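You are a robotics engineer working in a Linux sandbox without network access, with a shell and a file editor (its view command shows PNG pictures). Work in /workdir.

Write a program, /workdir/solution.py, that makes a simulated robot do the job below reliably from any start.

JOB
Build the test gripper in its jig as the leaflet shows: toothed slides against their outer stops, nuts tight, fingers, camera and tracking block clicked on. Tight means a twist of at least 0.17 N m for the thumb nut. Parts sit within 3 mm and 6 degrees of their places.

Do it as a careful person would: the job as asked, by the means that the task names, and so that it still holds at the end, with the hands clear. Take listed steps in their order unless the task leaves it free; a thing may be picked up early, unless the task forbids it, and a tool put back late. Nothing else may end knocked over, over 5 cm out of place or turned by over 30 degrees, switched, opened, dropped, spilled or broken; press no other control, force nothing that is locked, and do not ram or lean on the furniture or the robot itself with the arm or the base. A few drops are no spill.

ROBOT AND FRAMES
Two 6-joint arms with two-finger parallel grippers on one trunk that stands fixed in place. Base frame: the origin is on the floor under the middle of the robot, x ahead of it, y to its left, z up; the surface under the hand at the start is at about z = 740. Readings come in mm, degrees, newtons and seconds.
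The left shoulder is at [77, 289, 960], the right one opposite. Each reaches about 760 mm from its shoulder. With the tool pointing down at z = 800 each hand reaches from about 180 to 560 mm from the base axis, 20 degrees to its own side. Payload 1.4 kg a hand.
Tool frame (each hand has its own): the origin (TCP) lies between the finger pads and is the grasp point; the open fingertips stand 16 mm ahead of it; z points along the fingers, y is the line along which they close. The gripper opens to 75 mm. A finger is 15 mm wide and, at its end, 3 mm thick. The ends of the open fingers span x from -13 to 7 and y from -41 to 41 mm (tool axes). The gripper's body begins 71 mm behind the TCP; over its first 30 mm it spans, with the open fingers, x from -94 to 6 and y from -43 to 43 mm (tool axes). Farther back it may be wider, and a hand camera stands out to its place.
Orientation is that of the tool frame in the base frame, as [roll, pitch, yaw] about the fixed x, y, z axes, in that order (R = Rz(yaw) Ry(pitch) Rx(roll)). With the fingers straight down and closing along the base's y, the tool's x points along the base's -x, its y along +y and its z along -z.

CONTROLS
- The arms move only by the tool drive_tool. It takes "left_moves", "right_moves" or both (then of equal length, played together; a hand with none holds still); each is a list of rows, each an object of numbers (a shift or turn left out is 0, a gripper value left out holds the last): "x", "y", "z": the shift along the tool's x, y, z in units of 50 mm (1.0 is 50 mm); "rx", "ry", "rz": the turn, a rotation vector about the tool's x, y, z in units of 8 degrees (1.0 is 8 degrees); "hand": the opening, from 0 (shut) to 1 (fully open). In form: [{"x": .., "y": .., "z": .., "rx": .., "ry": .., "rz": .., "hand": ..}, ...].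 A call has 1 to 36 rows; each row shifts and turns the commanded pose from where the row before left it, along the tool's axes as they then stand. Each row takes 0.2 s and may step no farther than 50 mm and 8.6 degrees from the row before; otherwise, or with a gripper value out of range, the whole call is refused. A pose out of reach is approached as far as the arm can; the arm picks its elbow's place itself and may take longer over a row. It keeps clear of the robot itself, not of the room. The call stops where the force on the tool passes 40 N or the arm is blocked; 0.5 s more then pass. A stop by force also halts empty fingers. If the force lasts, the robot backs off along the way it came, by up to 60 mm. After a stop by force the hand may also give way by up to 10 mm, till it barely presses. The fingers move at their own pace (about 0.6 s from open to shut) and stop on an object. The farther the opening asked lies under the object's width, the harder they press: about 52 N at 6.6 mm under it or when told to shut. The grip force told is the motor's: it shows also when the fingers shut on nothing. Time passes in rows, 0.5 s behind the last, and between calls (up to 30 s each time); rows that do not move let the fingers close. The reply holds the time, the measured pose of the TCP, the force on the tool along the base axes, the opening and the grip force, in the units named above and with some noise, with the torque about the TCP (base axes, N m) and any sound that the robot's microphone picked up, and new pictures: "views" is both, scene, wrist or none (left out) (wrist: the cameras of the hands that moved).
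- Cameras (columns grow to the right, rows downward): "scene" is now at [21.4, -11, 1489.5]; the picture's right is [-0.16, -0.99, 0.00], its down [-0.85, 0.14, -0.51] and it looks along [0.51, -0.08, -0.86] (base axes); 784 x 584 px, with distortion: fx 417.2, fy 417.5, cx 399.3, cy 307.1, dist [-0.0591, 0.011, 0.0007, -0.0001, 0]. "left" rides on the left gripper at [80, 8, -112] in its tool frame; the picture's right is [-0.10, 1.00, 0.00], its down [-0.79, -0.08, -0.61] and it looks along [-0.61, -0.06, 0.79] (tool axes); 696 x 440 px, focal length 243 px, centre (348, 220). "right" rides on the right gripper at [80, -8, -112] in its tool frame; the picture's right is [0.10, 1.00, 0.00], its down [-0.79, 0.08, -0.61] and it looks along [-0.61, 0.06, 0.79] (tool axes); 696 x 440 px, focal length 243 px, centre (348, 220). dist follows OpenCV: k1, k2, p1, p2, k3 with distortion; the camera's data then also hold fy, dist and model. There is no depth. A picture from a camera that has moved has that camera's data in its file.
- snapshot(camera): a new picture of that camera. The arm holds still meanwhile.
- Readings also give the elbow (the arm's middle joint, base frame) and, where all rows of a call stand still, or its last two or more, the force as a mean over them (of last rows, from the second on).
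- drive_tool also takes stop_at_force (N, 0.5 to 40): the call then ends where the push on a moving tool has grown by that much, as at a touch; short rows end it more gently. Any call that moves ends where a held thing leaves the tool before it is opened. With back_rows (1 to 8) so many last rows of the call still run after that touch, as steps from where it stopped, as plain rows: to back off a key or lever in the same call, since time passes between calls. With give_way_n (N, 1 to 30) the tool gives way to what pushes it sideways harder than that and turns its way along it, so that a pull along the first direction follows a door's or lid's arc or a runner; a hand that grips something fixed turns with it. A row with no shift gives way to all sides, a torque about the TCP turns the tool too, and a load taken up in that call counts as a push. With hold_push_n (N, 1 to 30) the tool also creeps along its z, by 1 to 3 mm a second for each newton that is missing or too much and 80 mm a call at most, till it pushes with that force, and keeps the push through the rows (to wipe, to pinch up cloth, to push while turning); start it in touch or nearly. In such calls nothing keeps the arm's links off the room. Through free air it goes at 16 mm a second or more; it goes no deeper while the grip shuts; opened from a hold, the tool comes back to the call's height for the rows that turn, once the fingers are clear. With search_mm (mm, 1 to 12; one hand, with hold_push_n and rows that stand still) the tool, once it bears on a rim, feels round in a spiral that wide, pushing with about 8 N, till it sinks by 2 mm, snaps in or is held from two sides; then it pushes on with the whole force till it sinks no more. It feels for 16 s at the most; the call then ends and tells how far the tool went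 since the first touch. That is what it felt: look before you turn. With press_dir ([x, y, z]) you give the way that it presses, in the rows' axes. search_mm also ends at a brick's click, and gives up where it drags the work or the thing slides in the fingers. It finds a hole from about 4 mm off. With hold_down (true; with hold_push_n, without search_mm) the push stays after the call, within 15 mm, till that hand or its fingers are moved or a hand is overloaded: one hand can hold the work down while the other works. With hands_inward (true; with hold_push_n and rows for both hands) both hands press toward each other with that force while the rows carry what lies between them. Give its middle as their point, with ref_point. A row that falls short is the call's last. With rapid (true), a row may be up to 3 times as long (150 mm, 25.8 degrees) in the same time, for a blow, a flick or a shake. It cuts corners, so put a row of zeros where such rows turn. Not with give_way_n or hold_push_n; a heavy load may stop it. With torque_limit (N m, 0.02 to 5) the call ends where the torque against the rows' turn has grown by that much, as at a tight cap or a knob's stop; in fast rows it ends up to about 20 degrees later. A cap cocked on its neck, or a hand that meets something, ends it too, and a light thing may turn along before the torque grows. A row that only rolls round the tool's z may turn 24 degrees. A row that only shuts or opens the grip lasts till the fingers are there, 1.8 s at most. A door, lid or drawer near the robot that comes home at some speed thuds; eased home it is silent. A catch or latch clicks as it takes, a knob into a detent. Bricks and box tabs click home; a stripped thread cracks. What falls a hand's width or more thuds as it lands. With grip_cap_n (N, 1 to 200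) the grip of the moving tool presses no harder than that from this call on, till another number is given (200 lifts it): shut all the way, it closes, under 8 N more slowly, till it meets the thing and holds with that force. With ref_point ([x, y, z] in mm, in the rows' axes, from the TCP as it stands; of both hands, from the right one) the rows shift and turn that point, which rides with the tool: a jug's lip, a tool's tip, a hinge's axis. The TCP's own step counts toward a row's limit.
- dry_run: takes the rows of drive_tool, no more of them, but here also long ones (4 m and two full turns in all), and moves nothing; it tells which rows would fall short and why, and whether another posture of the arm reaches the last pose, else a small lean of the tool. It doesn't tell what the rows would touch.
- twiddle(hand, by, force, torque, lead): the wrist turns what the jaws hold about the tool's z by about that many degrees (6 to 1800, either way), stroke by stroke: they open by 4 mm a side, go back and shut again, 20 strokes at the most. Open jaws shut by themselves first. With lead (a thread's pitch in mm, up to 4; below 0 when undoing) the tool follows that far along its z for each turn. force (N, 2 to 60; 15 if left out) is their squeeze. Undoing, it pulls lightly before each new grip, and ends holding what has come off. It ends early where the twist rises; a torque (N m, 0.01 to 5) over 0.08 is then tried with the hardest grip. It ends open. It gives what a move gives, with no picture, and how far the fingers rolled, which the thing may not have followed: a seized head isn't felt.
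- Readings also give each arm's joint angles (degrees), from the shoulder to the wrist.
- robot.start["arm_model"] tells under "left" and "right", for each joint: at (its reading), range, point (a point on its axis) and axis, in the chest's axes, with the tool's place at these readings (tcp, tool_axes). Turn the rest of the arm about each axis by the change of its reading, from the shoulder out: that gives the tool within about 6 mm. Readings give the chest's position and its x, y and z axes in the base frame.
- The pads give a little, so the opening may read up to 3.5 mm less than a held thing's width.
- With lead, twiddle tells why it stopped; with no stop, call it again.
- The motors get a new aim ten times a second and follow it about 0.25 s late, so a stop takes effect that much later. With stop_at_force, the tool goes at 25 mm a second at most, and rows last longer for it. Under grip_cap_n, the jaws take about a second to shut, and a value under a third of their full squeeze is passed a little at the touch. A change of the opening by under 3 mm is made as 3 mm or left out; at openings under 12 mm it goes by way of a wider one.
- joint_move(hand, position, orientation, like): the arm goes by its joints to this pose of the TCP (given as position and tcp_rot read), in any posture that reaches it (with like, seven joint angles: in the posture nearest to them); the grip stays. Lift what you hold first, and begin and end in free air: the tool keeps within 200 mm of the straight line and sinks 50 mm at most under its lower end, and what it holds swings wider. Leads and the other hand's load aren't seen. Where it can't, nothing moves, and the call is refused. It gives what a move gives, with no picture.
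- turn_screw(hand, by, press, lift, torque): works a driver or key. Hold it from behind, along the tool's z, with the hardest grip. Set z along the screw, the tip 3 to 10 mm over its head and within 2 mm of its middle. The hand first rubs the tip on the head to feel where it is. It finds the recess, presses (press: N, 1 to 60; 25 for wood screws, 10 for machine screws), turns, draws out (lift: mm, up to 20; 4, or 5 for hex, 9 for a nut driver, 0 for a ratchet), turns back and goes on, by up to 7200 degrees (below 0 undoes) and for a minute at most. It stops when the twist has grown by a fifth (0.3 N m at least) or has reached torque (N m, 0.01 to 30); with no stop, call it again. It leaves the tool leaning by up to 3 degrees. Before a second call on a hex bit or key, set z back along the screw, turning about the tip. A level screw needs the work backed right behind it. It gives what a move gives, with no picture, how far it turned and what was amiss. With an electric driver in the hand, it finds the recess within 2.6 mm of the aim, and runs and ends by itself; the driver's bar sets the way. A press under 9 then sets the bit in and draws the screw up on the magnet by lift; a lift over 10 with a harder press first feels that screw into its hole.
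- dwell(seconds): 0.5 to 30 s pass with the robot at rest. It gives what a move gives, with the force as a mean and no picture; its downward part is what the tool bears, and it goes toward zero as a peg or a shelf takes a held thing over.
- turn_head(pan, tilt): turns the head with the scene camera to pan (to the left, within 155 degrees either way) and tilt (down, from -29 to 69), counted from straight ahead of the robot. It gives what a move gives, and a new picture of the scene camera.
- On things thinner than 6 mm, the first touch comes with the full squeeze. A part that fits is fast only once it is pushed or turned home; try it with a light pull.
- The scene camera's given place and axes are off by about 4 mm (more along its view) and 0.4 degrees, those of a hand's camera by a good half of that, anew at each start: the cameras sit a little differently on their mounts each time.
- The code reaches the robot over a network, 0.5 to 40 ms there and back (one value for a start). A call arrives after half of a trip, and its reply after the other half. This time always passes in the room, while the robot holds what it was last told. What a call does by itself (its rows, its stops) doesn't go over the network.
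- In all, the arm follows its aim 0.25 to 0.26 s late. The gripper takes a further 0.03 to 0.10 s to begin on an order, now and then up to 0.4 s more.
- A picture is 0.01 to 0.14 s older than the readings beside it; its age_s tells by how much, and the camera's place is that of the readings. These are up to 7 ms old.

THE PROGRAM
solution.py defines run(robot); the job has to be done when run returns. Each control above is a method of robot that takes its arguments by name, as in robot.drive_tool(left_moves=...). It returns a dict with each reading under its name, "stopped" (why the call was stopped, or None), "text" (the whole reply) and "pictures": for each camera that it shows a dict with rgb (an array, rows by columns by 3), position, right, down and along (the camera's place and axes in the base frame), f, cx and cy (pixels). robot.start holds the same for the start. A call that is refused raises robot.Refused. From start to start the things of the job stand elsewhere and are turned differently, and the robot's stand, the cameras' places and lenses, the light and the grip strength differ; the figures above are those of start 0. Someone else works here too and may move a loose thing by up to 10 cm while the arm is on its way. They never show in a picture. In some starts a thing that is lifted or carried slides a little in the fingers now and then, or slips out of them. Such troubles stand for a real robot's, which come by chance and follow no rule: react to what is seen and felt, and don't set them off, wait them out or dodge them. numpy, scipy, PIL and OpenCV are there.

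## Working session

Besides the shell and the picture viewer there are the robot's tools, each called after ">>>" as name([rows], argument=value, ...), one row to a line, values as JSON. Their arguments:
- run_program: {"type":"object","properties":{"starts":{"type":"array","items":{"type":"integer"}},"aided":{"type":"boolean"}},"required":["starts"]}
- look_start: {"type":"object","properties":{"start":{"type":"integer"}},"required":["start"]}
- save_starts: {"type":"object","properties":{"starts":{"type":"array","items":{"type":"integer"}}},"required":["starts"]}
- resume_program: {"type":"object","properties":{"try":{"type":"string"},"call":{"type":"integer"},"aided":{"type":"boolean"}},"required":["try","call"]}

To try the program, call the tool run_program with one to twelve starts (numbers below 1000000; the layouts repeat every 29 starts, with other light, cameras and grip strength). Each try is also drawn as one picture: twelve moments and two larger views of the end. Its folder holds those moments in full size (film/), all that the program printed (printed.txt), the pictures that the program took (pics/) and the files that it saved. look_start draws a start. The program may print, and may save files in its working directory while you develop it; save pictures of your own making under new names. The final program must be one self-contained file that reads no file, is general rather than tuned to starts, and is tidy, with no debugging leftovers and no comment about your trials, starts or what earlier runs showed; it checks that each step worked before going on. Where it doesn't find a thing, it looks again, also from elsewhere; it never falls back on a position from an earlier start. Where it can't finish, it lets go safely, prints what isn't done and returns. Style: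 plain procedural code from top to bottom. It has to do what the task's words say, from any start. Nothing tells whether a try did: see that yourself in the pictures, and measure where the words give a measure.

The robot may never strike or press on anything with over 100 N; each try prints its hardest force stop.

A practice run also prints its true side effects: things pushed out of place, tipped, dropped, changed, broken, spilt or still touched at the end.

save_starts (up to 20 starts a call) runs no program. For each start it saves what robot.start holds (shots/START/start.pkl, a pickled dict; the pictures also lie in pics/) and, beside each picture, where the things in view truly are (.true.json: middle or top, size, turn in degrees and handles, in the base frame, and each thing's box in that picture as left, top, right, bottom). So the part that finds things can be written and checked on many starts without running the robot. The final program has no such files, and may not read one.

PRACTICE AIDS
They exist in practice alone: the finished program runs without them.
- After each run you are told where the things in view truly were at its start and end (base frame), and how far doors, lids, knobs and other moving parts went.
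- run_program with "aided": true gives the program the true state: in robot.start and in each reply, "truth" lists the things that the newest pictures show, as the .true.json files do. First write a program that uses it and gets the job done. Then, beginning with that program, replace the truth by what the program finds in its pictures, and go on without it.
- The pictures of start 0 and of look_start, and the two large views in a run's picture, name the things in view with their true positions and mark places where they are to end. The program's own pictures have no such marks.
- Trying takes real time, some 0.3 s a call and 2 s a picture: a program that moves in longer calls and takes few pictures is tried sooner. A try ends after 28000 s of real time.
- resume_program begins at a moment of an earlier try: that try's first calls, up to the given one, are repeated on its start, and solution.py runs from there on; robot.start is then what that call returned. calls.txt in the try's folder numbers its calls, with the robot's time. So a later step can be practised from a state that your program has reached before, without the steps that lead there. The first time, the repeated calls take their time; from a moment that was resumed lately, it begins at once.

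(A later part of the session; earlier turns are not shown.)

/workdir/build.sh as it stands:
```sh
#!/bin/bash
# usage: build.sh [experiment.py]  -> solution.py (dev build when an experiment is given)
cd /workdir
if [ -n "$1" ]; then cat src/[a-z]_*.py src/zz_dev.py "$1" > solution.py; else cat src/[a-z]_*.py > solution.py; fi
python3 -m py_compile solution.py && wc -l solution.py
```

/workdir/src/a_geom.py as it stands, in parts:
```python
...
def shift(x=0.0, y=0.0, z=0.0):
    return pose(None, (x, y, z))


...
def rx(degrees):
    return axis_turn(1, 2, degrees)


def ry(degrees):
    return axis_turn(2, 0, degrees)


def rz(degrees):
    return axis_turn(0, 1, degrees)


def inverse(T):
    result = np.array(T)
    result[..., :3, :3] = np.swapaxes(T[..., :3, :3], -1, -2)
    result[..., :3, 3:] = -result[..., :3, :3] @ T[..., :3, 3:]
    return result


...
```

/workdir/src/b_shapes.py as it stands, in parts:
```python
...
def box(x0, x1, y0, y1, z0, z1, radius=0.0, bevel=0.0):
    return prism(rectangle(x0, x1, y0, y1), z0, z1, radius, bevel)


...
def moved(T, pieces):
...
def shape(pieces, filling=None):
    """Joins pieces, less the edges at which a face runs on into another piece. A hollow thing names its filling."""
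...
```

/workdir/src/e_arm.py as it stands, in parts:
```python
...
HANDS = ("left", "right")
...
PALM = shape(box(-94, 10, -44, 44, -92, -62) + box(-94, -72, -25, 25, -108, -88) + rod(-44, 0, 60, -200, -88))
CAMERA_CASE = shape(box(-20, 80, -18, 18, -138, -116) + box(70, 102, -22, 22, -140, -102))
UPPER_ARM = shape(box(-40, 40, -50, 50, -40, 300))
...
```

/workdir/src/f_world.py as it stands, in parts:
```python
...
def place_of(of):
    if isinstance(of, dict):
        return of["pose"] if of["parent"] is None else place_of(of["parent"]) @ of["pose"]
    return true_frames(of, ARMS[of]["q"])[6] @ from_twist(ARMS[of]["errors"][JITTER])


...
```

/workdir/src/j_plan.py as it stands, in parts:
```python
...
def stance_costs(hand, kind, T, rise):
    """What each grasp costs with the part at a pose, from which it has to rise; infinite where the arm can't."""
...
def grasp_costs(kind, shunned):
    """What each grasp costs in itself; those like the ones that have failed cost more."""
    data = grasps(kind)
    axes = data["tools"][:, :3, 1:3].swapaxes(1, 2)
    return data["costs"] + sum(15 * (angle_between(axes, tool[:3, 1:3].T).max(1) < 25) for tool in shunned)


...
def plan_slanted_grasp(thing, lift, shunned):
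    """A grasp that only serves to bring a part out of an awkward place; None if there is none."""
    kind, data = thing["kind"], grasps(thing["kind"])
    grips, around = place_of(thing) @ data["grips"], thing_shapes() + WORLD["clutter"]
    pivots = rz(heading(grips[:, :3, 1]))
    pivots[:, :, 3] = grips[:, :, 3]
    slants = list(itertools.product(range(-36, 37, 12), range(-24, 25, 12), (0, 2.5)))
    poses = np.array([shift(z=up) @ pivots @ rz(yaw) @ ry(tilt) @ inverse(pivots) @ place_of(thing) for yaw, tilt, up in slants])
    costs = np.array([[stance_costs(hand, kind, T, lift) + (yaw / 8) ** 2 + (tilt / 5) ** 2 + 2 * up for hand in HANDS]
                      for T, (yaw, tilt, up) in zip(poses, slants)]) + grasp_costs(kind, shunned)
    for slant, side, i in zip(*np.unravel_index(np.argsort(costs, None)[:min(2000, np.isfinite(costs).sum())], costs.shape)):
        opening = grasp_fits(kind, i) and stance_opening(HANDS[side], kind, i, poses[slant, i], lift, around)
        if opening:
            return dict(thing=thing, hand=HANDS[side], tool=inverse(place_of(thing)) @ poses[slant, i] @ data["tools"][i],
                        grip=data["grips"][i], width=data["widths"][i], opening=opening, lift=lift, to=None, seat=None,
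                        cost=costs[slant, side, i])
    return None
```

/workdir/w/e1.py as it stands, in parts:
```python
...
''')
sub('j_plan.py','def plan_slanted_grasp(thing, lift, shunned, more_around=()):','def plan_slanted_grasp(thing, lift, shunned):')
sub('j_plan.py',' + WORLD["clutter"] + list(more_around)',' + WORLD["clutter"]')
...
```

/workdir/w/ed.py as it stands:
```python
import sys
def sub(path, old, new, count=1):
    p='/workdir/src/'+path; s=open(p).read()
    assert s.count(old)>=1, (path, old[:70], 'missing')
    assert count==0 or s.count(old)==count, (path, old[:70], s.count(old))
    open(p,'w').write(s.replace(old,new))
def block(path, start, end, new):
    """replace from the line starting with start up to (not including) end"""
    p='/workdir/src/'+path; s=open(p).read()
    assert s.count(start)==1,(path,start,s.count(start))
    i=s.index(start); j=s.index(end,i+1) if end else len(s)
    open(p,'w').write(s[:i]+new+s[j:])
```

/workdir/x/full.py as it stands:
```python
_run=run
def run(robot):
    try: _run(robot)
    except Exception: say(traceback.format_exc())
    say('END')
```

View /workdir/w/a.png

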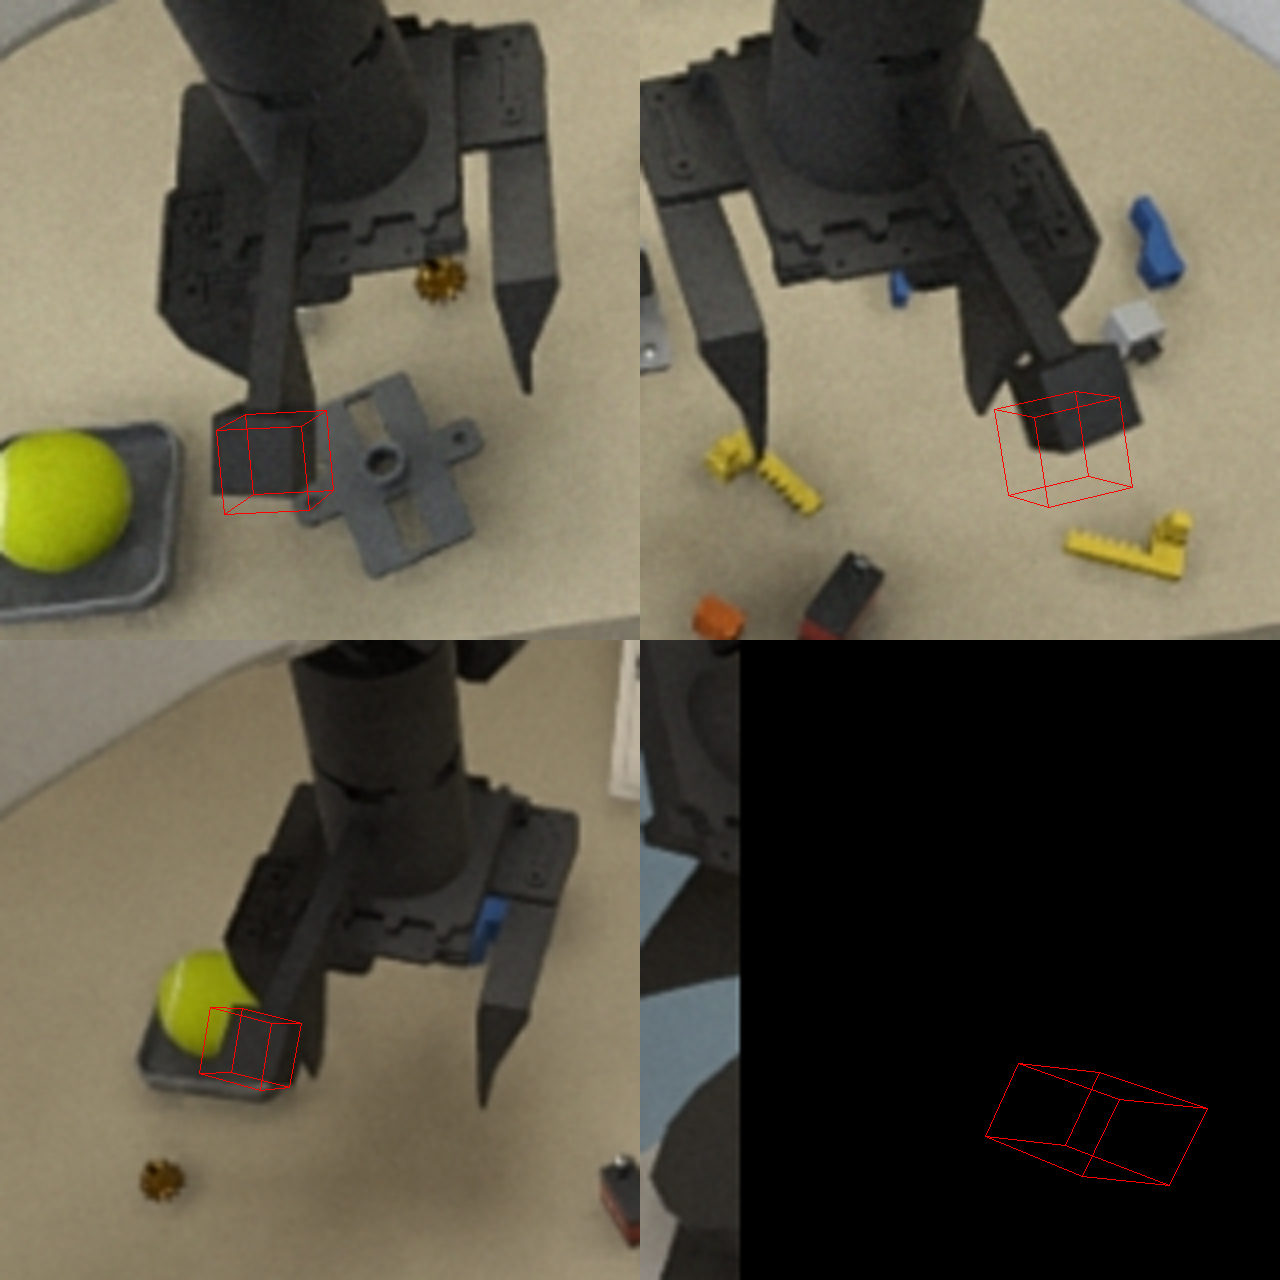

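```bash
cd /workdir/w; cat > e2.py <<'EOF'
from ed import *
sub('e_arm.py','CAMERA_CASE = shape(box(-20, 80, -18, 18, -138, -116) + box(70, 102, -22, 22, -140, -102))',
 'CAMERA_CASE = shape(box(-20, 80, -18, 18, -138, -116) + moved(shift(80, 0, -112) @ ry(-37.7), box(-13, 13, -23, 23, -25, 1)))')
block('j_plan.py','    slants = list(itertools.product','    for slant, side, i in zip','''    slants = list(itertools.product(range(-36, 37, 12), range(-24, 25, 12), (0, 5), (0, 2.5)))
    poses = np.array([shift(z=up) @ pivots @ rz(yaw) @ ry(tilt) @ rx(pitch) @ inverse(pivots) @ place_of(thing)
                      for yaw, tilt, pitch, up in slants])
    costs = np.array([[stance_costs(hand, kind, T, lift) + (yaw / 8) ** 2 + (tilt / 5) ** 2 + 2 * up for hand in HANDS]
                      for T, (yaw, tilt, _, up) in zip(poses, slants)]) + grasp_costs(kind, shunned)
''')
EOF
python3 e2.py; cd ..; grep -n "def lying_flat" -A8 src/*.py | head -12; python3 w/feas.py 049_start16 047_start5 047_start6 049_start14
```

```text
src/g_find.py:195:def lying_flat(thing):
src/g_find.py-196-    """A part's pose if it lay level on the table, in the way of lying that it is nearest to."""
src/g_find.py-197-    T, body = place_of(thing), thing["shape"]
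src/g_find.py-198-    ups = np.array([rest[2] for rest in resting_poses(thing["kind"])])[:, :3] @ alike(thing["kind"])[:, :3, :3]
src/g_find.py-199-    up = max(ups.reshape(-1, 3) @ T[:3, :3].T, key=lambda up: up[2])
src/g_find.py-200-    T = about(apply(T, body["centre"]), turn_onto(up, UP)) @ T
src/g_find.py-201-    return shift(z=TABLE - apply(T, body["hull"])[:, 2].min()) @ T
src/g_find.py-202-
src/g_find.py-203-
start16 [ 496 -119] ser:r13 car:r7 dec:r8 pin:l28>r6 sli:r10 sli:r5 cov:SLANTl31[w23 skew12 lean55]>r8 nut:r6/r16 nut:r2/r18 blo:l33>r10 cam:r14 fin:r25 fin:r34>r1 tip:r16 tip:r17 11s
_start5 [533  27] ser:l25>l10 car:r16 dec:r10 pin:l13 sli:r32(q53) sli:r15 cov:SLANTr25[w23 skew12 lean55]>l17 nut:l12/l12 nut:l8/l18 blo:l11(q58) cam:r26>r14 fin:r36>l23 fin:r63>r39>l13 tip:l16 tip:r42 14s
_start6 [502  81] ser:l27 car:r30(q49) dec:l5 pin:l20 sli:l10 sli:l18 cov:l13 nut:l9/l15 nut:l2/l18 blo:l34>l3 cam:r14 fin:r25 fin:r80>r39>l9 tip:l7 tip:SLANTr37[w22 skew24 lean50]>l13 9s
start14 [546  76] ser:l17 car:SLANTr3[w8 skew0 lean40]>l9 dec:l9 pin:FAIL[] sli:l23(q58) sli:FAIL[] cov:l30 nut:l12/l13 nut:l6/l18 blo:l32>l8 cam:r26>r15 fin:r32>l23 fin:r58>r39>l12 tip:l15 tip:r28 16s
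```

```bash
cd /workdir; ./build.sh x/full.py; cp -r src old/src_ctx8
```

```text
2638 solution.py
```

>>> run_program(starts=[8,9,10,11,20,21,22,23,24,25,26,27])

```text
start 8: the program ran to its end; ended at 1572 s after 841 calls; force stops 0; side effects: none; picture: runs/050_start8/film.png
truly, at the start (base frame, mm): servo motor middle [370.0, 241.0, 766.0], turned 81.0 degrees; driver card middle [615.0, -264.0, 762.0], turned -90.0 degrees; guide deck middle [531.0, 114.0, 752.0], turned -86.0 degrees; brass pinion middle [402.0, 157.0, 749.0], turned 71.0 degrees; toothed slide middle [431.0, -208.0, 753.0], turned -172.0 degrees; toothed slide middle [382.0, -346.0, 753.0], turned -107.0 degrees; slotted cover middle [730.0, 170.0, 748.0], turned -58.0 degrees; rubber fingertip middle [564.0, -218.0, 749.0], turned 97.0 degrees; rubber fingertip middle [435.0, -25.0, 749.0], turned 175.0 degrees; thumb nut middle [391.0, 99.0, 748.0], turned -108.0 degrees; gripper finger middle [607.0, -298.0, 753.0], turned 116.0 degrees; thumb nut middle [439.0, -72.0, 748.0], turned 70.0 degrees; gripper finger middle [566.0, -385.0, 748.0], turned 3.0 degrees; wrist camera middle [456.0, -360.0, 752.0], turned 77.0 degrees; tracking block middle [517.0, 215.0, 752.0], turned -19.0 degrees; tennis ball middle [505.0, 379.0, 777.0], turned -113.0 degrees
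truly, at the end (base frame, mm): guide deck middle [544.0, -70.0, 786.0], turned -90.0 degrees; brass pinion middle [545.0, -70.0, 800.0], turned -1.0 degrees; toothed slide middle [553.0, -53.0, 804.0], turned 90.0 degrees; slotted cover middle [544.0, -70.0, 807.0], turned -90.0 degrees; rubber fingertip middle [544.0, -99.0, 853.0], turned 88.0 degrees; rubber fingertip middle [545.0, -41.0, 853.0], turned 89.0 degrees; thumb nut middle [507.0, -70.0, 812.0], turned 159.0 degrees; gripper finger middle [544.0, -106.0, 832.0], turned -91.0 degrees; thumb nut middle [583.0, -70.0, 812.0], turned 16.0 degrees; gripper finger middle [545.0, -34.0, 832.0], turned 89.0 degrees; wrist camera middle [545.0, -140.0, 789.0], turned -91.0 degrees; tracking block middle [545.0, 0.0, 786.0], turned -90.0 degrees; tennis ball middle [505.0, 379.0, 777.0], turned -113.0 degrees; small grey dish middle [505.0, 379.0, 750.0], turned -113.0 degrees

start 9: the program ran to its end; ended at 1403 s after 757 calls; force stops 0; side effects: none; picture: runs/050_start9/film.png
truly, at the start (base frame, mm): servo motor middle [438.0, -235.0, 766.0], turned -25.0 degrees; driver card middle [565.0, -264.0, 762.0], turned -90.0 degrees; guide deck middle [469.0, 96.0, 752.0], turned -86.0 degrees; brass pinion middle [328.0, -101.0, 749.0], turned 42.0 degrees; toothed slide middle [367.0, -304.0, 753.0], turned 114.0 degrees; toothed slide middle [284.0, -337.0, 753.0], turned 54.0 degrees; slotted cover middle [650.0, 74.0, 748.0], turned 18.0 degrees; rubber fingertip middle [386.0, -374.0, 749.0], turned 65.0 degrees; rubber fingertip middle [435.0, -183.0, 749.0], turned 39.0 degrees; thumb nut middle [382.0, 128.0, 748.0], turned -71.0 degrees; gripper finger middle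 [448.0, -323.0, 748.0], turned 170.0 degrees; thumb nut middle [398.0, -102.0, 748.0], turned -69.0 degrees; gripper finger middle [676.0, -265.0, 748.0], turned -106.0 degrees; wrist camera middle [370.0, -222.0, 752.0], turned -119.0 degrees; tracking block middle [376.0, 182.0, 752.0], turned 79.0 degrees; tennis ball middle [378.0, 360.0, 777.0], turned -70.0 degrees
truly, at the end (base frame, mm): guide deck middle [494.0, -70.0, 786.0], turned -90.0 degrees; brass pinion middle [494.0, -70.0, 800.0], turned -89.0 degrees; toothed slide middle [502.0, -52.0, 804.0], turned 90.0 degrees; slotted cover middle [494.0, -70.0, 807.0], turned -90.0 degrees; rubber fingertip middle [494.0, -40.0, 853.0], turned 89.0 degrees; rubber fingertip middle [494.0, -99.0, 853.0], turned 89.0 degrees; thumb nut middle [457.0, -70.0, 812.0], turned -96.0 degrees; gripper finger middle [494.0, -33.0, 832.0], turned 89.0 degrees; thumb nut middle [533.0, -70.0, 812.0], turned -143.0 degrees; gripper finger middle [494.0, -106.0, 832.0], turned -90.0 degrees; wrist camera middle [495.0, -140.0, 789.0], turned -90.0 degrees; tracking block middle [495.0, 0.0, 786.0], turned -91.0 degrees; tennis ball middle [378.0, 360.0, 777.0], turned -70.0 degrees; small grey dish middle [378.0, 360.0, 750.0], turned -70.0 degrees

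start 10: the program ran to its end; ended at 1592 s after 858 calls; force stops 0; side effects: none; picture: runs/050_start10/film.png
truly, at the start (base frame, mm): servo motor middle [332.0, 285.0, 766.0], turned 13.0 degrees; driver card middle [565.0, -114.0, 762.0], turned -90.0 degrees; guide deck middle [552.0, 296.0, 752.0], turned -27.0 degrees; brass pinion middle [398.0, 63.0, 749.0], turned -139.0 degrees; toothed slide middle [300.0, -21.0, 753.0], turned -75.0 degrees; toothed slide middle [459.0, -97.0, 753.0], turned -63.0 degrees; slotted cover middle [624.0, 86.0, 748.0], turned -160.0 degrees; rubber fingertip middle [645.0, -220.0, 749.0], turned -176.0 degrees; rubber fingertip middle [297.0, -271.0, 749.0], turned 131.0 degrees; thumb nut middle [364.0, 127.0, 748.0], turned 131.0 degrees; gripper finger middle [587.0, -207.0, 753.0], turned 27.0 degrees; thumb nut middle [403.0, -50.0, 748.0], turned -7.0 degrees; gripper finger middle [452.0, -292.0, 748.0], turned 25.0 degrees; wrist camera middle [435.0, -224.0, 752.0], turned 100.0 degrees; tracking block middle [558.0, 447.0, 752.0], turned -149.0 degrees; gripper housing middle [495.0, 80.0, 779.0], turned -90.0 degrees
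truly, at the end (base frame, mm): guide deck middle [495.0, 79.0, 786.0], turned -90.0 degrees; slotted cover middle [495.0, 79.0, 807.0], turned -90.0 degrees; rubber fingertip middle [495.0, 50.0, 853.0], turned -90.0 degrees; rubber fingertip middle [495.0, 109.0, 853.0], turned -91.0 degrees; thumb nut middle [533.0, 79.0, 812.0], turned 87.0 degrees; gripper finger middle [495.0, 43.0, 832.0], turned -91.0 degrees; thumb nut middle [457.0, 79.0, 812.0], turned -49.0 degrees; gripper finger middle [495.0, 116.0, 832.0], turned 90.0 degrees; wrist camera middle [495.0, 9.0, 789.0], turned -90.0 degrees; tracking block middle [495.0, 149.0, 786.0], turned -90.0 degrees; tennis ball middle [372.0, 496.0, 777.0], turned -56.0 degrees; small grey dish middle [372.0, 496.0, 750.0], turned -56.0 degrees

start 11: the program ran to its end; ended at 1505 s after 823 calls; force stops 0; side effects: none; picture: runs/050_start11/film.png
truly, at the start (base frame, mm): servo motor middle [414.0, 273.0, 766.0], turned -104.0 degrees; driver card middle [565.0, -214.0, 762.0], turned -90.0 degrees; guide deck middle [335.0, 138.0, 752.0], turned -1.0 degrees; brass pinion middle [348.0, 280.0, 749.0], turned 106.0 degrees; toothed slide middle [377.0, -130.0, 753.0], turned -156.0 degrees; toothed slide middle [352.0, -249.0, 753.0], turned -67.0 degrees; slotted cover middle [553.0, 194.0, 748.0], turned -125.0 degrees; rubber fingertip middle [402.0, -218.0, 749.0], turned -5.0 degrees; rubber fingertip middle [661.0, -173.0, 749.0], turned -158.0 degrees; thumb nut middle [344.0, -8.0, 748.0], turned 50.0 degrees; gripper finger middle [490.0, -204.0, 748.0], turned 157.0 degrees; thumb nut middle [313.0, -67.0, 748.0], turned -89.0 degrees; gripper finger middle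 [610.0, -419.0, 748.0], turned -7.0 degrees; wrist camera middle [461.0, -313.0, 752.0], turned -72.0 degrees; tracking block middle [445.0, 198.0, 752.0], turned -135.0 degrees; gripper housing middle [495.0, -20.0, 779.0], turned -90.0 degrees
truly, at the end (base frame, mm): guide deck middle [494.0, -20.0, 786.0], turned 90.0 degrees; brass pinion middle [495.0, -20.0, 800.0], turned 179.0 degrees; toothed slide middle [502.0, -3.0, 804.0], turned 90.0 degrees; slotted cover middle [494.0, -20.0, 807.0], turned -90.0 degrees; rubber fingertip middle [495.0, 9.0, 853.0], turned -91.0 degrees; rubber fingertip middle [494.0, -49.0, 853.0], turned -90.0 degrees; thumb nut middle [533.0, -20.0, 812.0], turned -153.0 degrees; gripper finger middle [494.0, 15.0, 832.0], turned 89.0 degrees; thumb nut middle [457.0, -20.0, 812.0], turned -109.0 degrees; gripper finger middle [494.0, -56.0, 832.0], turned -90.0 degrees; wrist camera middle [495.0, -90.0, 789.0], turned -90.0 degrees; tracking block middle [495.0, 50.0, 786.0], turned -90.0 degrees; tennis ball middle [584.0, 431.0, 777.0], turned -61.0 degrees; small grey dish middle [584.0, 431.0, 750.0], turned -61.0 degrees

start 20: the program ran to its end; ended at 1564 s after 860 calls; force stops 0; side effects: none; picture: runs/050_start20/film.png
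truly, at the start (base frame, mm): servo motor middle [545.0, 145.0, 766.0], turned 141.0 degrees; driver card middle [565.0, -214.0, 762.0], turned -90.0 degrees; guide deck middle [441.0, 165.0, 752.0], turned -85.0 degrees; brass pinion middle [387.0, -4.0, 749.0], turned -80.0 degrees; toothed slide middle [333.0, -168.0, 753.0], turned 27.0 degrees; toothed slide middle [385.0, -322.0, 753.0], turned -71.0 degrees; slotted cover middle [537.0, 331.0, 748.0], turned 115.0 degrees; rubber fingertip middle [469.0, -333.0, 749.0], turned 5.0 degrees; rubber fingertip middle [598.0, -152.0, 749.0], turned 120.0 degrees; thumb nut middle [367.0, 41.0, 748.0], turned -93.0 degrees; gripper finger middle [702.0, -254.0, 748.0], turned -176.0 degrees; thumb nut middle [330.0, -49.0, 748.0], turned 128.0 degrees; gripper finger middle [662.0, -280.0, 748.0], turned 179.0 degrees; wrist camera middle [451.0, -281.0, 752.0], turned 62.0 degrees; tracking block middle [413.0, 78.0, 752.0], turned -163.0 degrees; gripper housing middle [495.0, -20.0, 779.0], turned -90.0 degrees
truly, at the end (base frame, mm): guide deck middle [495.0, -21.0, 786.0], turned -91.0 degrees; brass pinion middle [495.0, -21.0, 800.0], turned -89.0 degrees; toothed slide middle [503.0, -4.0, 804.0], turned 90.0 degrees; slotted cover middle [495.0, -20.0, 807.0], turned 90.0 degrees; rubber fingertip middle [495.0, 9.0, 853.0], turned 91.0 degrees; rubber fingertip middle [495.0, -50.0, 853.0], turned 88.0 degrees; thumb nut middle [533.0, -21.0, 812.0], turned -159.0 degrees; gripper finger middle [495.0, -57.0, 832.0], turned -92.0 degrees; thumb nut middle [457.0, -20.0, 812.0], turned 118.0 degrees; gripper finger middle [495.0, 16.0, 832.0], turned 90.0 degrees; wrist camera middle [494.0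, -91.0, 789.0], turned -90.0 degrees; tracking block middle [495.0, 49.0, 786.0], turned -91.0 degrees; tennis ball middle [402.0, 413.0, 777.0], turned -98.0 degrees; small grey dish middle [402.0, 413.0, 750.0], turned -98.0 degrees

start 21: the program ran to its end; ended at 1740 s after 950 calls; force stops 0; side effects: none; picture: runs/050_start21/film.png
truly, at the start (base frame, mm): servo motor middle [471.0, 215.0, 766.0], turned -71.0 degrees; driver card middle [565.0, -214.0, 762.0], turned -90.0 degrees; guide deck middle [371.0, 157.0, 752.0], turned -116.0 degrees; brass pinion middle [327.0, 296.0, 749.0], turned -88.0 degrees; toothed slide middle [394.0, -165.0, 753.0], turned 85.0 degrees; toothed slide middle [405.0, -403.0, 753.0], turned 3.0 degrees; slotted cover middle [650.0, 13.0, 748.0], turned -34.0 degrees; rubber fingertip middle [300.0, -33.0, 749.0], turned 20.0 degrees; rubber fingertip middle [582.0, -412.0, 749.0], turned -44.0 degrees; thumb nut middle [405.0, 62.0, 748.0], turned -86.0 degrees; gripper finger middle [520.0, -300.0, 748.0], turned -164.0 degrees; thumb nut middle [300.0, -176.0, 748.0], turned 72.0 degrees; gripper finger middle [652.0, -407.0, 748.0], turned 56.0 degrees; wrist camera middle [379.0, -292.0, 752.0], turned 3.0 degrees; tracking block middle [373.0, 266.0, 752.0], turned -80.0 degrees; gripper housing middle [495.0, -20.0, 779.0], turned -90.0 degrees
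truly, at the end (base frame, mm): guide deck middle [495.0, -20.0, 786.0], turned -90.0 degrees; brass pinion middle [495.0, -20.0, 800.0], turned 179.0 degrees; toothed slide middle [503.0, -3.0, 804.0], turned 90.0 degrees; slotted cover middle [495.0, -20.0, 807.0], turned -90.0 degrees; rubber fingertip middle [495.0, 9.0, 853.0], turned 90.0 degrees; rubber fingertip middle [494.0, -48.0, 853.0], turned -91.0 degrees; thumb nut middle [533.0, -20.0, 812.0], turned -146.0 degrees; gripper finger middle [495.0, 16.0, 832.0], turned 90.0 degrees; thumb nut middle [457.0, -20.0, 812.0], turned -81.0 degrees; gripper finger middle [494.0, -55.0, 832.0], turned -91.0 degrees; wrist camera middle [495.0, -90.0, 789.0], turned 91.0 degrees; tracking block middle [495.0, 50.0, 786.0], turned -91.0 degrees; tennis ball middle [384.0, 392.0, 777.0], turned -70.0 degrees; small grey dish middle [384.0, 392.0, 750.0], turned -70.0 degrees

start 22: the program ran to its end; ended at 1632 s after 890 calls; force stops 0; side effects: none; picture: runs/050_start22/film.png
truly, at the start (base frame, mm): servo motor middle [358.0, 255.0, 766.0], turned -113.0 degrees; driver card middle [565.0, -214.0, 762.0], turned -90.0 degrees; guide deck middle [479.0, 158.0, 752.0], turned -114.0 degrees; brass pinion middle [309.0, 147.0, 749.0], turned 60.0 degrees; toothed slide middle [344.0, -92.0, 753.0], turned 154.0 degrees; toothed slide middle [329.0, -285.0, 753.0], turned 107.0 degrees; slotted cover middle [647.0, 173.0, 748.0], turned -84.0 degrees; rubber fingertip middle [411.0, -300.0, 749.0], turned -95.0 degrees; rubber fingertip middle [376.0, -206.0, 749.0], turned -152.0 degrees; thumb nut middle [397.0, 2.0, 748.0], turned -166.0 degrees; gripper finger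 middle [543.0, -251.0, 753.0], turned 135.0 degrees; thumb nut middle [301.0, 67.0, 748.0], turned -38.0 degrees; gripper finger middle [659.0, -356.0, 748.0], turned -80.0 degrees; wrist camera middle [447.0, -353.0, 752.0], turned -64.0 degrees; tracking block middle [618.0, 262.0, 752.0], turned 154.0 degrees; tennis ball middle [462.0, 400.0, 777.0], turned -83.0 degrees
truly, at the end (base frame, mm): guide deck middle [494.0, -20.0, 786.0], turned -90.0 degrees; brass pinion middle [495.0, -20.0, 800.0], turned -2.0 degrees; toothed slide middle [503.0, -3.0, 804.0], turned 90.0 degrees; slotted cover middle [494.0, -20.0, 807.0], turned -90.0 degrees; rubber fingertip middle [494.0, -49.0, 853.0], turned -90.0 degrees; rubber fingertip middle [495.0, 8.0, 853.0], turned -89.0 degrees; thumb nut middle [457.0, -20.0, 812.0], turned 139.0 degrees; gripper finger middle [494.0, 15.0, 832.0], turned 91.0 degrees; thumb nut middle [533.0, -20.0, 812.0], turned -130.0 degrees; gripper finger middle [494.0, -56.0, 832.0], turned -90.0 degrees; wrist camera middle [495.0, -90.0, 789.0], turned -90.0 degrees; tracking block middle [495.0, 50.0, 786.0], turned -91.0 degrees; tennis ball middle [462.0, 400.0, 777.0], turned -83.0 degrees; small grey dish middle [462.0, 400.0, 750.0], turned -83.0 degrees

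start 23: the program ran to its end; ended at 1702 s after 918 calls; force stops 0; side effects: none; picture: runs/050_start23/film.png
truly, at the start (base frame, mm): servo motor middle [673.0, 206.0, 766.0], turned 153.0 degrees; driver card middle [565.0, -264.0, 762.0], turned -90.0 degrees; guide deck middle [447.0, 136.0, 752.0], turned -19.0 degrees; brass pinion middle [329.0, 74.0, 749.0], turned -110.0 degrees; toothed slide middle [332.0, -98.0, 753.0], turned -77.0 degrees; toothed slide middle [475.0, -406.0, 753.0], turned 31.0 degrees; slotted cover middle [638.0, 34.0, 748.0], turned 106.0 degrees; rubber fingertip middle [368.0, -422.0, 749.0], turned 57.0 degrees; rubber fingertip middle [596.0, -182.0, 749.0], turned 55.0 degrees; thumb nut middle [408.0, -28.0, 748.0], turned 146.0 degrees; gripper finger middle [629.0, -330.0, 748.0], turned 159.0 degrees; thumb nut middle [508.0, -207.0, 748.0], turned 127.0 degrees; gripper finger middle [509.0, -484.0, 748.0], turned -166.0 degrees; wrist camera middle [464.0, -294.0, 752.0], turned -67.0 degrees; tracking block middle [523.0, 254.0, 752.0], turned 180.0 degrees; gripper housing middle [495.0, -70.0, 779.0], turned -90.0 degrees
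truly, at the end (base frame, mm): guide deck middle [494.0, -70.0, 786.0], turned -90.0 degrees; brass pinion middle [495.0, -71.0, 800.0], turned 180.0 degrees; toothed slide middle [502.0, -54.0, 804.0], turned 90.0 degrees; slotted cover middle [495.0, -70.0, 807.0], turned 90.0 degrees; rubber fingertip middle [495.0, -42.0, 853.0], turned 91.0 degrees; rubber fingertip middle [494.0, -100.0, 853.0], turned 88.0 degrees; thumb nut middle [457.0, -70.0, 812.0], turned 94.0 degrees; gripper finger middle [495.0, -35.0, 832.0], turned 90.0 degrees; thumb nut middle [533.0, -71.0, 812.0], turned 95.0 degrees; gripper finger middle [494.0, -107.0, 832.0], turned -91.0 degrees; wrist camera middle [494.0, -140.0, 789.0], turned -90.0 degrees; tracking block middle [495.0, 0.0, 786.0], turned -92.0 degrees; tennis ball middle [372.0, 352.0, 777.0], turned -50.0 degrees; small grey dish middle [372.0, 352.0, 750.0], turned -50.0 degrees

start 24: the program ran to its end; ended at 1615 s after 920 calls; force stops 0; side effects: none; picture: runs/050_start24/film.png
truly, at the start (base frame, mm): servo motor middle [326.0, 250.0, 766.0], turned 17.0 degrees; driver card middle [565.0, -164.0, 762.0], turned -90.0 degrees; guide deck middle [655.0, -30.0, 752.0], turned 29.0 degrees; brass pinion middle [481.0, 300.0, 749.0], turned 48.0 degrees; toothed slide middle [382.0, -171.0, 753.0], turned 41.0 degrees; toothed slide middle [423.0, -257.0, 753.0], turned -115.0 degrees; slotted cover middle [649.0, 242.0, 748.0], turned 162.0 degrees; rubber fingertip middle [517.0, -98.0, 749.0], turned 119.0 degrees; rubber fingertip middle [667.0, -144.0, 749.0], turned -141.0 degrees; thumb nut middle [404.0, 72.0, 748.0], turned -32.0 degrees; gripper finger middle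 [617.0, -202.0, 749.0], turned 56.0 degrees; thumb nut middle [291.0, 30.0, 748.0], turned -24.0 degrees; gripper finger middle [600.0, -247.0, 752.0], turned -52.0 degrees; wrist camera middle [456.0, -147.0, 752.0], turned 5.0 degrees; tracking block middle [433.0, 352.0, 752.0], turned -17.0 degrees; gripper housing middle [495.0, 30.0, 779.0], turned -90.0 degrees
truly, at the end (base frame, mm): guide deck middle [495.0, 29.0, 786.0], turned 90.0 degrees; slotted cover middle [495.0, 29.0, 807.0], turned 90.0 degrees; rubber fingertip middle [495.0, 58.0, 853.0], turned 91.0 degrees; rubber fingertip middle [495.0, 0.0, 853.0], turned -91.0 degrees; thumb nut middle [533.0, 29.0, 812.0], turned -140.0 degrees; gripper finger middle [495.0, -7.0, 832.0], turned -91.0 degrees; thumb nut middle [457.0, 29.0, 812.0], turned -98.0 degrees; gripper finger middle [495.0, 65.0, 832.0], turned 91.0 degrees; wrist camera middle [495.0, -41.0, 789.0], turned -89.0 degrees; tracking block middle [495.0, 99.0, 786.0], turned -90.0 degrees; tennis ball middle [522.0, 473.0, 777.0], turned -66.0 degrees; small grey dish middle [522.0, 473.0, 750.0], turned -66.0 degrees

start 25: the program ran to its end; ended at 1529 s after 829 calls; force stops 0; side effects: none; picture: runs/050_start25/film.png
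truly, at the start (base frame, mm): servo motor middle [544.0, 228.0, 766.0], turned -154.0 degrees; driver card middle [665.0, -264.0, 762.0], turned -90.0 degrees; guide deck middle [445.0, 82.0, 752.0], turned -29.0 degrees; brass pinion middle [473.0, 239.0, 749.0], turned 48.0 degrees; toothed slide middle [546.0, -246.0, 753.0], turned 22.0 degrees; toothed slide middle [487.0, -446.0, 753.0], turned -35.0 degrees; slotted cover middle [714.0, 235.0, 748.0], turned 96.0 degrees; rubber fingertip middle [475.0, -216.0, 749.0], turned 73.0 degrees; rubber fingertip middle [595.0, -378.0, 749.0], turned -162.0 degrees; thumb nut middle [485.0, -164.0, 748.0], turned -85.0 degrees; gripper finger middle [732.0, -208.0, 748.0], turned 112.0 degrees; thumb nut middle [412.0, -109.0, 748.0], turned 54.0 degrees; gripper finger middle [562.0, -452.0, 748.0], turned 32.0 degrees; wrist camera middle [584.0, -305.0, 752.0], turned -136.0 degrees; tracking block middle [721.0, -85.0, 752.0], turned -126.0 degrees; tennis ball middle [490.0, 371.0, 777.0], turned -109.0 degrees
truly, at the end (base frame, mm): guide deck middle [595.0, -70.0, 786.0], turned -91.0 degrees; toothed slide middle [603.0, -53.0, 804.0], turned 89.0 degrees; toothed slide middle [587.0, -87.0, 804.0], turned -91.0 degrees; slotted cover middle [595.0, -70.0, 807.0], turned 90.0 degrees; rubber fingertip middle [475.0, -216.0, 749.0], turned 73.0 degrees; rubber fingertip middle [595.0, -378.0, 749.0], turned -162.0 degrees; thumb nut middle [633.0, -71.0, 812.0], turned -65.0 degrees; gripper finger middle [732.0, -208.0, 748.0], turned 112.0 degrees; thumb nut middle [557.0, -70.0, 812.0], turned 94.0 degrees; gripper finger middle [562.0, -452.0, 748.0], turned 32.0 degrees; wrist camera middle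 [584.0, -305.0, 752.0], turned -136.0 degrees; tracking block middle [721.0, -85.0, 752.0], turned -126.0 degrees; tennis ball middle [490.0, 371.0, 777.0], turned -109.0 degrees; small grey dish middle [490.0, 371.0, 750.0], turned -109.0 degrees

start 26: the program ran to its end; ended at 1687 s after 917 calls; force stops 0; side effects: none; picture: runs/050_start26/film.png
truly, at the start (base frame, mm): servo motor middle [383.0, 120.0, 766.0], turned 122.0 degrees; driver card middle [565.0, -114.0, 762.0], turned -90.0 degrees; guide deck middle [323.0, 413.0, 752.0], turned -169.0 degrees; brass pinion middle [561.0, 349.0, 749.0], turned -141.0 degrees; toothed slide middle [360.0, -16.0, 753.0], turned -166.0 degrees; toothed slide middle [331.0, -236.0, 753.0], turned 99.0 degrees; slotted cover middle [514.0, 261.0, 748.0], turned 86.0 degrees; rubber fingertip middle [589.0, 139.0, 749.0], turned 96.0 degrees; rubber fingertip middle [649.0, 130.0, 749.0], turned 180.0 degrees; thumb nut middle [424.0, 266.0, 748.0], turned -148.0 degrees; gripper finger middle [584.0, -155.0, 753.0], turned -59.0 degrees; thumb nut middle [323.0, 59.0, 748.0], turned -27.0 degrees; gripper finger middle [584.0, -192.0, 753.0], turned 161.0 degrees; wrist camera middle [351.0, -142.0, 752.0], turned 55.0 degrees; tracking block middle [321.0, 310.0, 752.0], turned -29.0 degrees; gripper housing middle [495.0, 80.0, 779.0], turned -90.0 degrees
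truly, at the end (base frame, mm): guide deck middle [495.0, 79.0, 786.0], turned 90.0 degrees; brass pinion middle [495.0, 79.0, 800.0], turned -90.0 degrees; toothed slide middle [503.0, 96.0, 804.0], turned 90.0 degrees; toothed slide middle [487.0, 62.0, 804.0], turned -91.0 degrees; slotted cover middle [495.0, 79.0, 807.0], turned -90.0 degrees; rubber fingertip middle [495.0, 108.0, 853.0], turned 90.0 degrees; rubber fingertip middle [495.0, 50.0, 853.0], turned 89.0 degrees; thumb nut middle [533.0, 79.0, 812.0], turned 45.0 degrees; gripper finger middle [495.0, 43.0, 832.0], turned -91.0 degrees; thumb nut middle [457.0, 79.0, 812.0], turned 87.0 degrees; gripper finger middle [495.0, 115.0, 832.0], turned 90.0 degrees; wrist camera middle [495.0, 9.0, 789.0], turned -90.0 degrees; tracking block middle [495.0, 149.0, 786.0], turned -90.0 degrees; tennis ball middle [457.0, 526.0, 777.0], turned -84.0 degrees; small grey dish middle [457.0, 526.0, 750.0], turned -84.0 degrees

start 27: the program ran to its end; ended at 25 s after 12 calls; force stops 0; side effects: none; picture: runs/050_start27/film.png
truly, at the start (base frame, mm): servo motor middle [621.0, 109.0, 766.0], turned -130.0 degrees; driver card middle [515.0, -64.0, 762.0], turned -90.0 degrees; guide deck middle [281.0, 403.0, 752.0], turned 53.0 degrees; brass pinion middle [517.0, 267.0, 749.0], turned -161.0 degrees; toothed slide middle [264.0, 7.0, 753.0], turned 37.0 degrees; toothed slide middle [304.0, -116.0, 753.0], turned -21.0 degrees; slotted cover middle [475.0, 378.0, 748.0], turned 75.0 degrees; rubber fingertip middle [454.0, 283.0, 749.0], turned 131.0 degrees; rubber fingertip middle [369.0, 31.0, 749.0], turned -140.0 degrees; thumb nut middle [338.0, 85.0,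 748.0], turned 113.0 degrees; gripper finger middle [417.0, -104.0, 748.0], turned 165.0 degrees; thumb nut middle [354.0, -15.0, 748.0], turned -85.0 degrees; gripper finger middle [547.0, -276.0, 748.0], turned -139.0 degrees; wrist camera middle [392.0, -243.0, 752.0], turned 56.0 degrees; tracking block middle [381.0, 285.0, 752.0], turned 113.0 degrees; gripper housing middle [445.0, 130.0, 779.0], turned -90.0 degrees
truly, at the end (base frame, mm): servo motor middle [621.0, 109.0, 766.0], turned -130.0 degrees; driver card middle [515.0, -64.0, 762.0], turned -90.0 degrees; guide deck middle [281.0, 403.0, 752.0], turned 53.0 degrees; brass pinion middle [517.0, 267.0, 749.0], turned -161.0 degrees; toothed slide middle [264.0, 7.0, 753.0], turned 37.0 degrees; toothed slide middle [304.0, -116.0, 753.0], turned -21.0 degrees; slotted cover middle [475.0, 378.0, 748.0], turned 75.0 degrees; rubber fingertip middle [454.0, 283.0, 749.0], turned 131.0 degrees; rubber fingertip middle [369.0, 31.0, 749.0], turned -140.0 degrees; thumb nut middle [338.0, 85.0, 748.0], turned 113.0 degrees; gripper finger middle [417.0, -104.0, 748.0], turned 165.0 degrees; thumb nut middle [354.0, -15.0, 748.0], turned -85.0 degrees; gripper finger middle [547.0, -276.0, 748.0], turned -139.0 degrees; wrist camera middle [392.0, -243.0, 752.0], turned 56.0 degrees; tracking block middle [381.0, 285.0, 752.0], turned 113.0 degrees; tennis ball middle [523.0, 558.0, 777.0], turned -63.0 degrees
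```

```bash
cd /workdir; ./tr 050 170
```

```text
== 050_start10
s15 [838 t1543]   slide True [-0.04 -0.23  0.38 -0.21 -0.06  0.01]
s15 [841 t1552]   slide True [-1.15 -0.17  0.48  0.17 -0.14 -0.37]
s15 [857 t1587]   slide True [ 0.61 -0.19  0.49  0.17 -0.14 -0.37]
s15 [857 t1587] The gripper is built.
== 050_start11
s10 [620 t1164] the camera is not where it was.
s15 [819 t1492]   slide True [-0.43  0.34  0.51 -0.79  0.08  0.09]
s15 [822 t1501]   slide True [-0.8  -0.35  0.61  0.55 -0.12  0.02]
s15 [822 t1501] The gripper is built.
== 050_start20
s15 [842 t1521]   slide True [ 0.07  0.04  0.54 -0.69 -0.07  0.25]
s15 [845 t1530]   slide True [-1.16 -0.33  0.57  0.33 -0.06 -0.58]
s15 [859 t1559]   slide True [ 0.48 -0.34  0.57  0.33 -0.06 -0.58]
s15 [859 t1559] The gripper is built.
== 050_start21
s10 [760 t1421] the right arm was stopped: stopped in row 14 (right hand): the held thing left the tool
s15 [946 t1727]   slide True [ 0.01  0.02  0.39 -0.48 -0.05  0.27]
s15 [949 t1736]   slide True [-0.53 -0.34  0.59  0.87 -0.12 -0.06]
s15 [949 t1736] The gripper is built.
== 050_start22
s15 [886 t1619]   slide True [-0.54  0.13  0.37 -0.27  0.07  0.44]
s15 [889 t1628]   slide True [-0.52 -0.23  0.65  0.89 -0.15 -0.09]
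s15 [889 t1628] The gripper is built.
== 050_start23
s15 [900 t1662]   slide True [-0.52  0.08  0.51 -0.74  0.11  0.21]
s15 [903 t1671]   slide True [-1.45  0.03  0.62  0.24 -0.17 -0.72]
s15 [917 t1698]   slide True [ 0.18  0.01  0.63  0.24 -0.17 -0.71]
s15 [917 t1698] The gripper is built.
== 050_start24
s14 [861 t1502] the right fingertip does not go in.
s15 [900 t1566]   slide True [-0.57 -0.    0.43 -0.26 -0.03  0.23]
s15 [903 t1576]   slide True [-1.84 -0.52  0.43  0.36 -0.05 -0.3 ]
s15 [919 t1610]   slide True [ 0.37 -0.54  0.43  0.36 -0.05 -0.3 ]
s15 [919 t1610] The gripper is built.
== 050_start25
s3 [209 t402] the pinion does not sit right.
s3 [232 t456] the pinion was not found.
s4 [245 t486] the slide is not where it was.
s9 [818 t1505] no way was found to take the tracking block.
s9 [819 t1505] no way was found to take the tracking block.
s9 [820 t1505] no way was found to take the tracking block.
s9 [825 t1518] no way was found to take the tracking block.
s9 [827 t1524] no way was found to take the tracking block.
s9 [828 t1524] no way was found to take the tracking block.
s9 [829 t1524] no way was found to take the tracking block.
s9 [829 t1524] Stopped, as too many tries have failed. Not done: tracking block, wrist camera, left finger, right finger, left fingertip, right fingertip, the last check 
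== 050_start26
s0 [73 t164] the jaws did not get round the servo.
s0 [96 t203] the servo is not where it was.
s0 [101 t216] the servo is not where it was.
s0 [106 t227] the servo is not where it was.
s0 [112 t240] the servo is not where it was.
s0 [151 t302] the servo is not seen in its seat.
s3 [219 t411] the jaws did not get round the pinion.
s5 [281 t501] the slide is not where it was.
s15 [913 t1673]   slide True [ 0.19  0.11  0.23 -0.28 -0.01  0.95]
s15 [916 t1682]   slide True [ 0.06 -0.19  0.58  0.5   0.01 -0.38]
s15 [916 t1682] The gripper is built.
== 050_start27
 [5 t6] the left camera found no place to look from.
 [6 t10] the left arm found no free way.
 [7 t13] the left arm found no free way.
 [8 t15] the left arm found no free way.
 [9 t19] the left arm found no free way.
 [10 t21] the left arm found no free way.
 [11 t23] the left arm found no free way.
 [11 t23] Stopped, as too many tries have failed. Not done: servo, driver card, guide deck, pinion, left slide, right slide, cover, far thumb nut, near thumb nut, trackin
== 050_start8
s7 [267 t460] the right arm was stopped: stopped in row 7 (right hand): the held thing left the tool
s11 [679 t1283] the finger is not where it was.
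s15 [825 t1536]   slide True [-0.54 -0.12  0.22 -0.07 -0.02 -0.3 ]
s15 [828 t1546]   slide True [-1.07 -0.3   0.62  0.54 -0.12  0.  ]
s15 [840 t1567]   slide True [-0.2  -0.3   0.62  0.54 -0.12 -0.  ]
s15 [840 t1567] The gripper is built.
== 050_start9
s15 [753 t1390]   slide True [ 0.37  0.06  0.32 -0.3  -0.11 -0.01]
s15 [756 t1398]   slide True [-0.36 -0.04  0.65  0.35 -0.13 -0.4 ]
s15 [756 t1398] The gripper is built.
```

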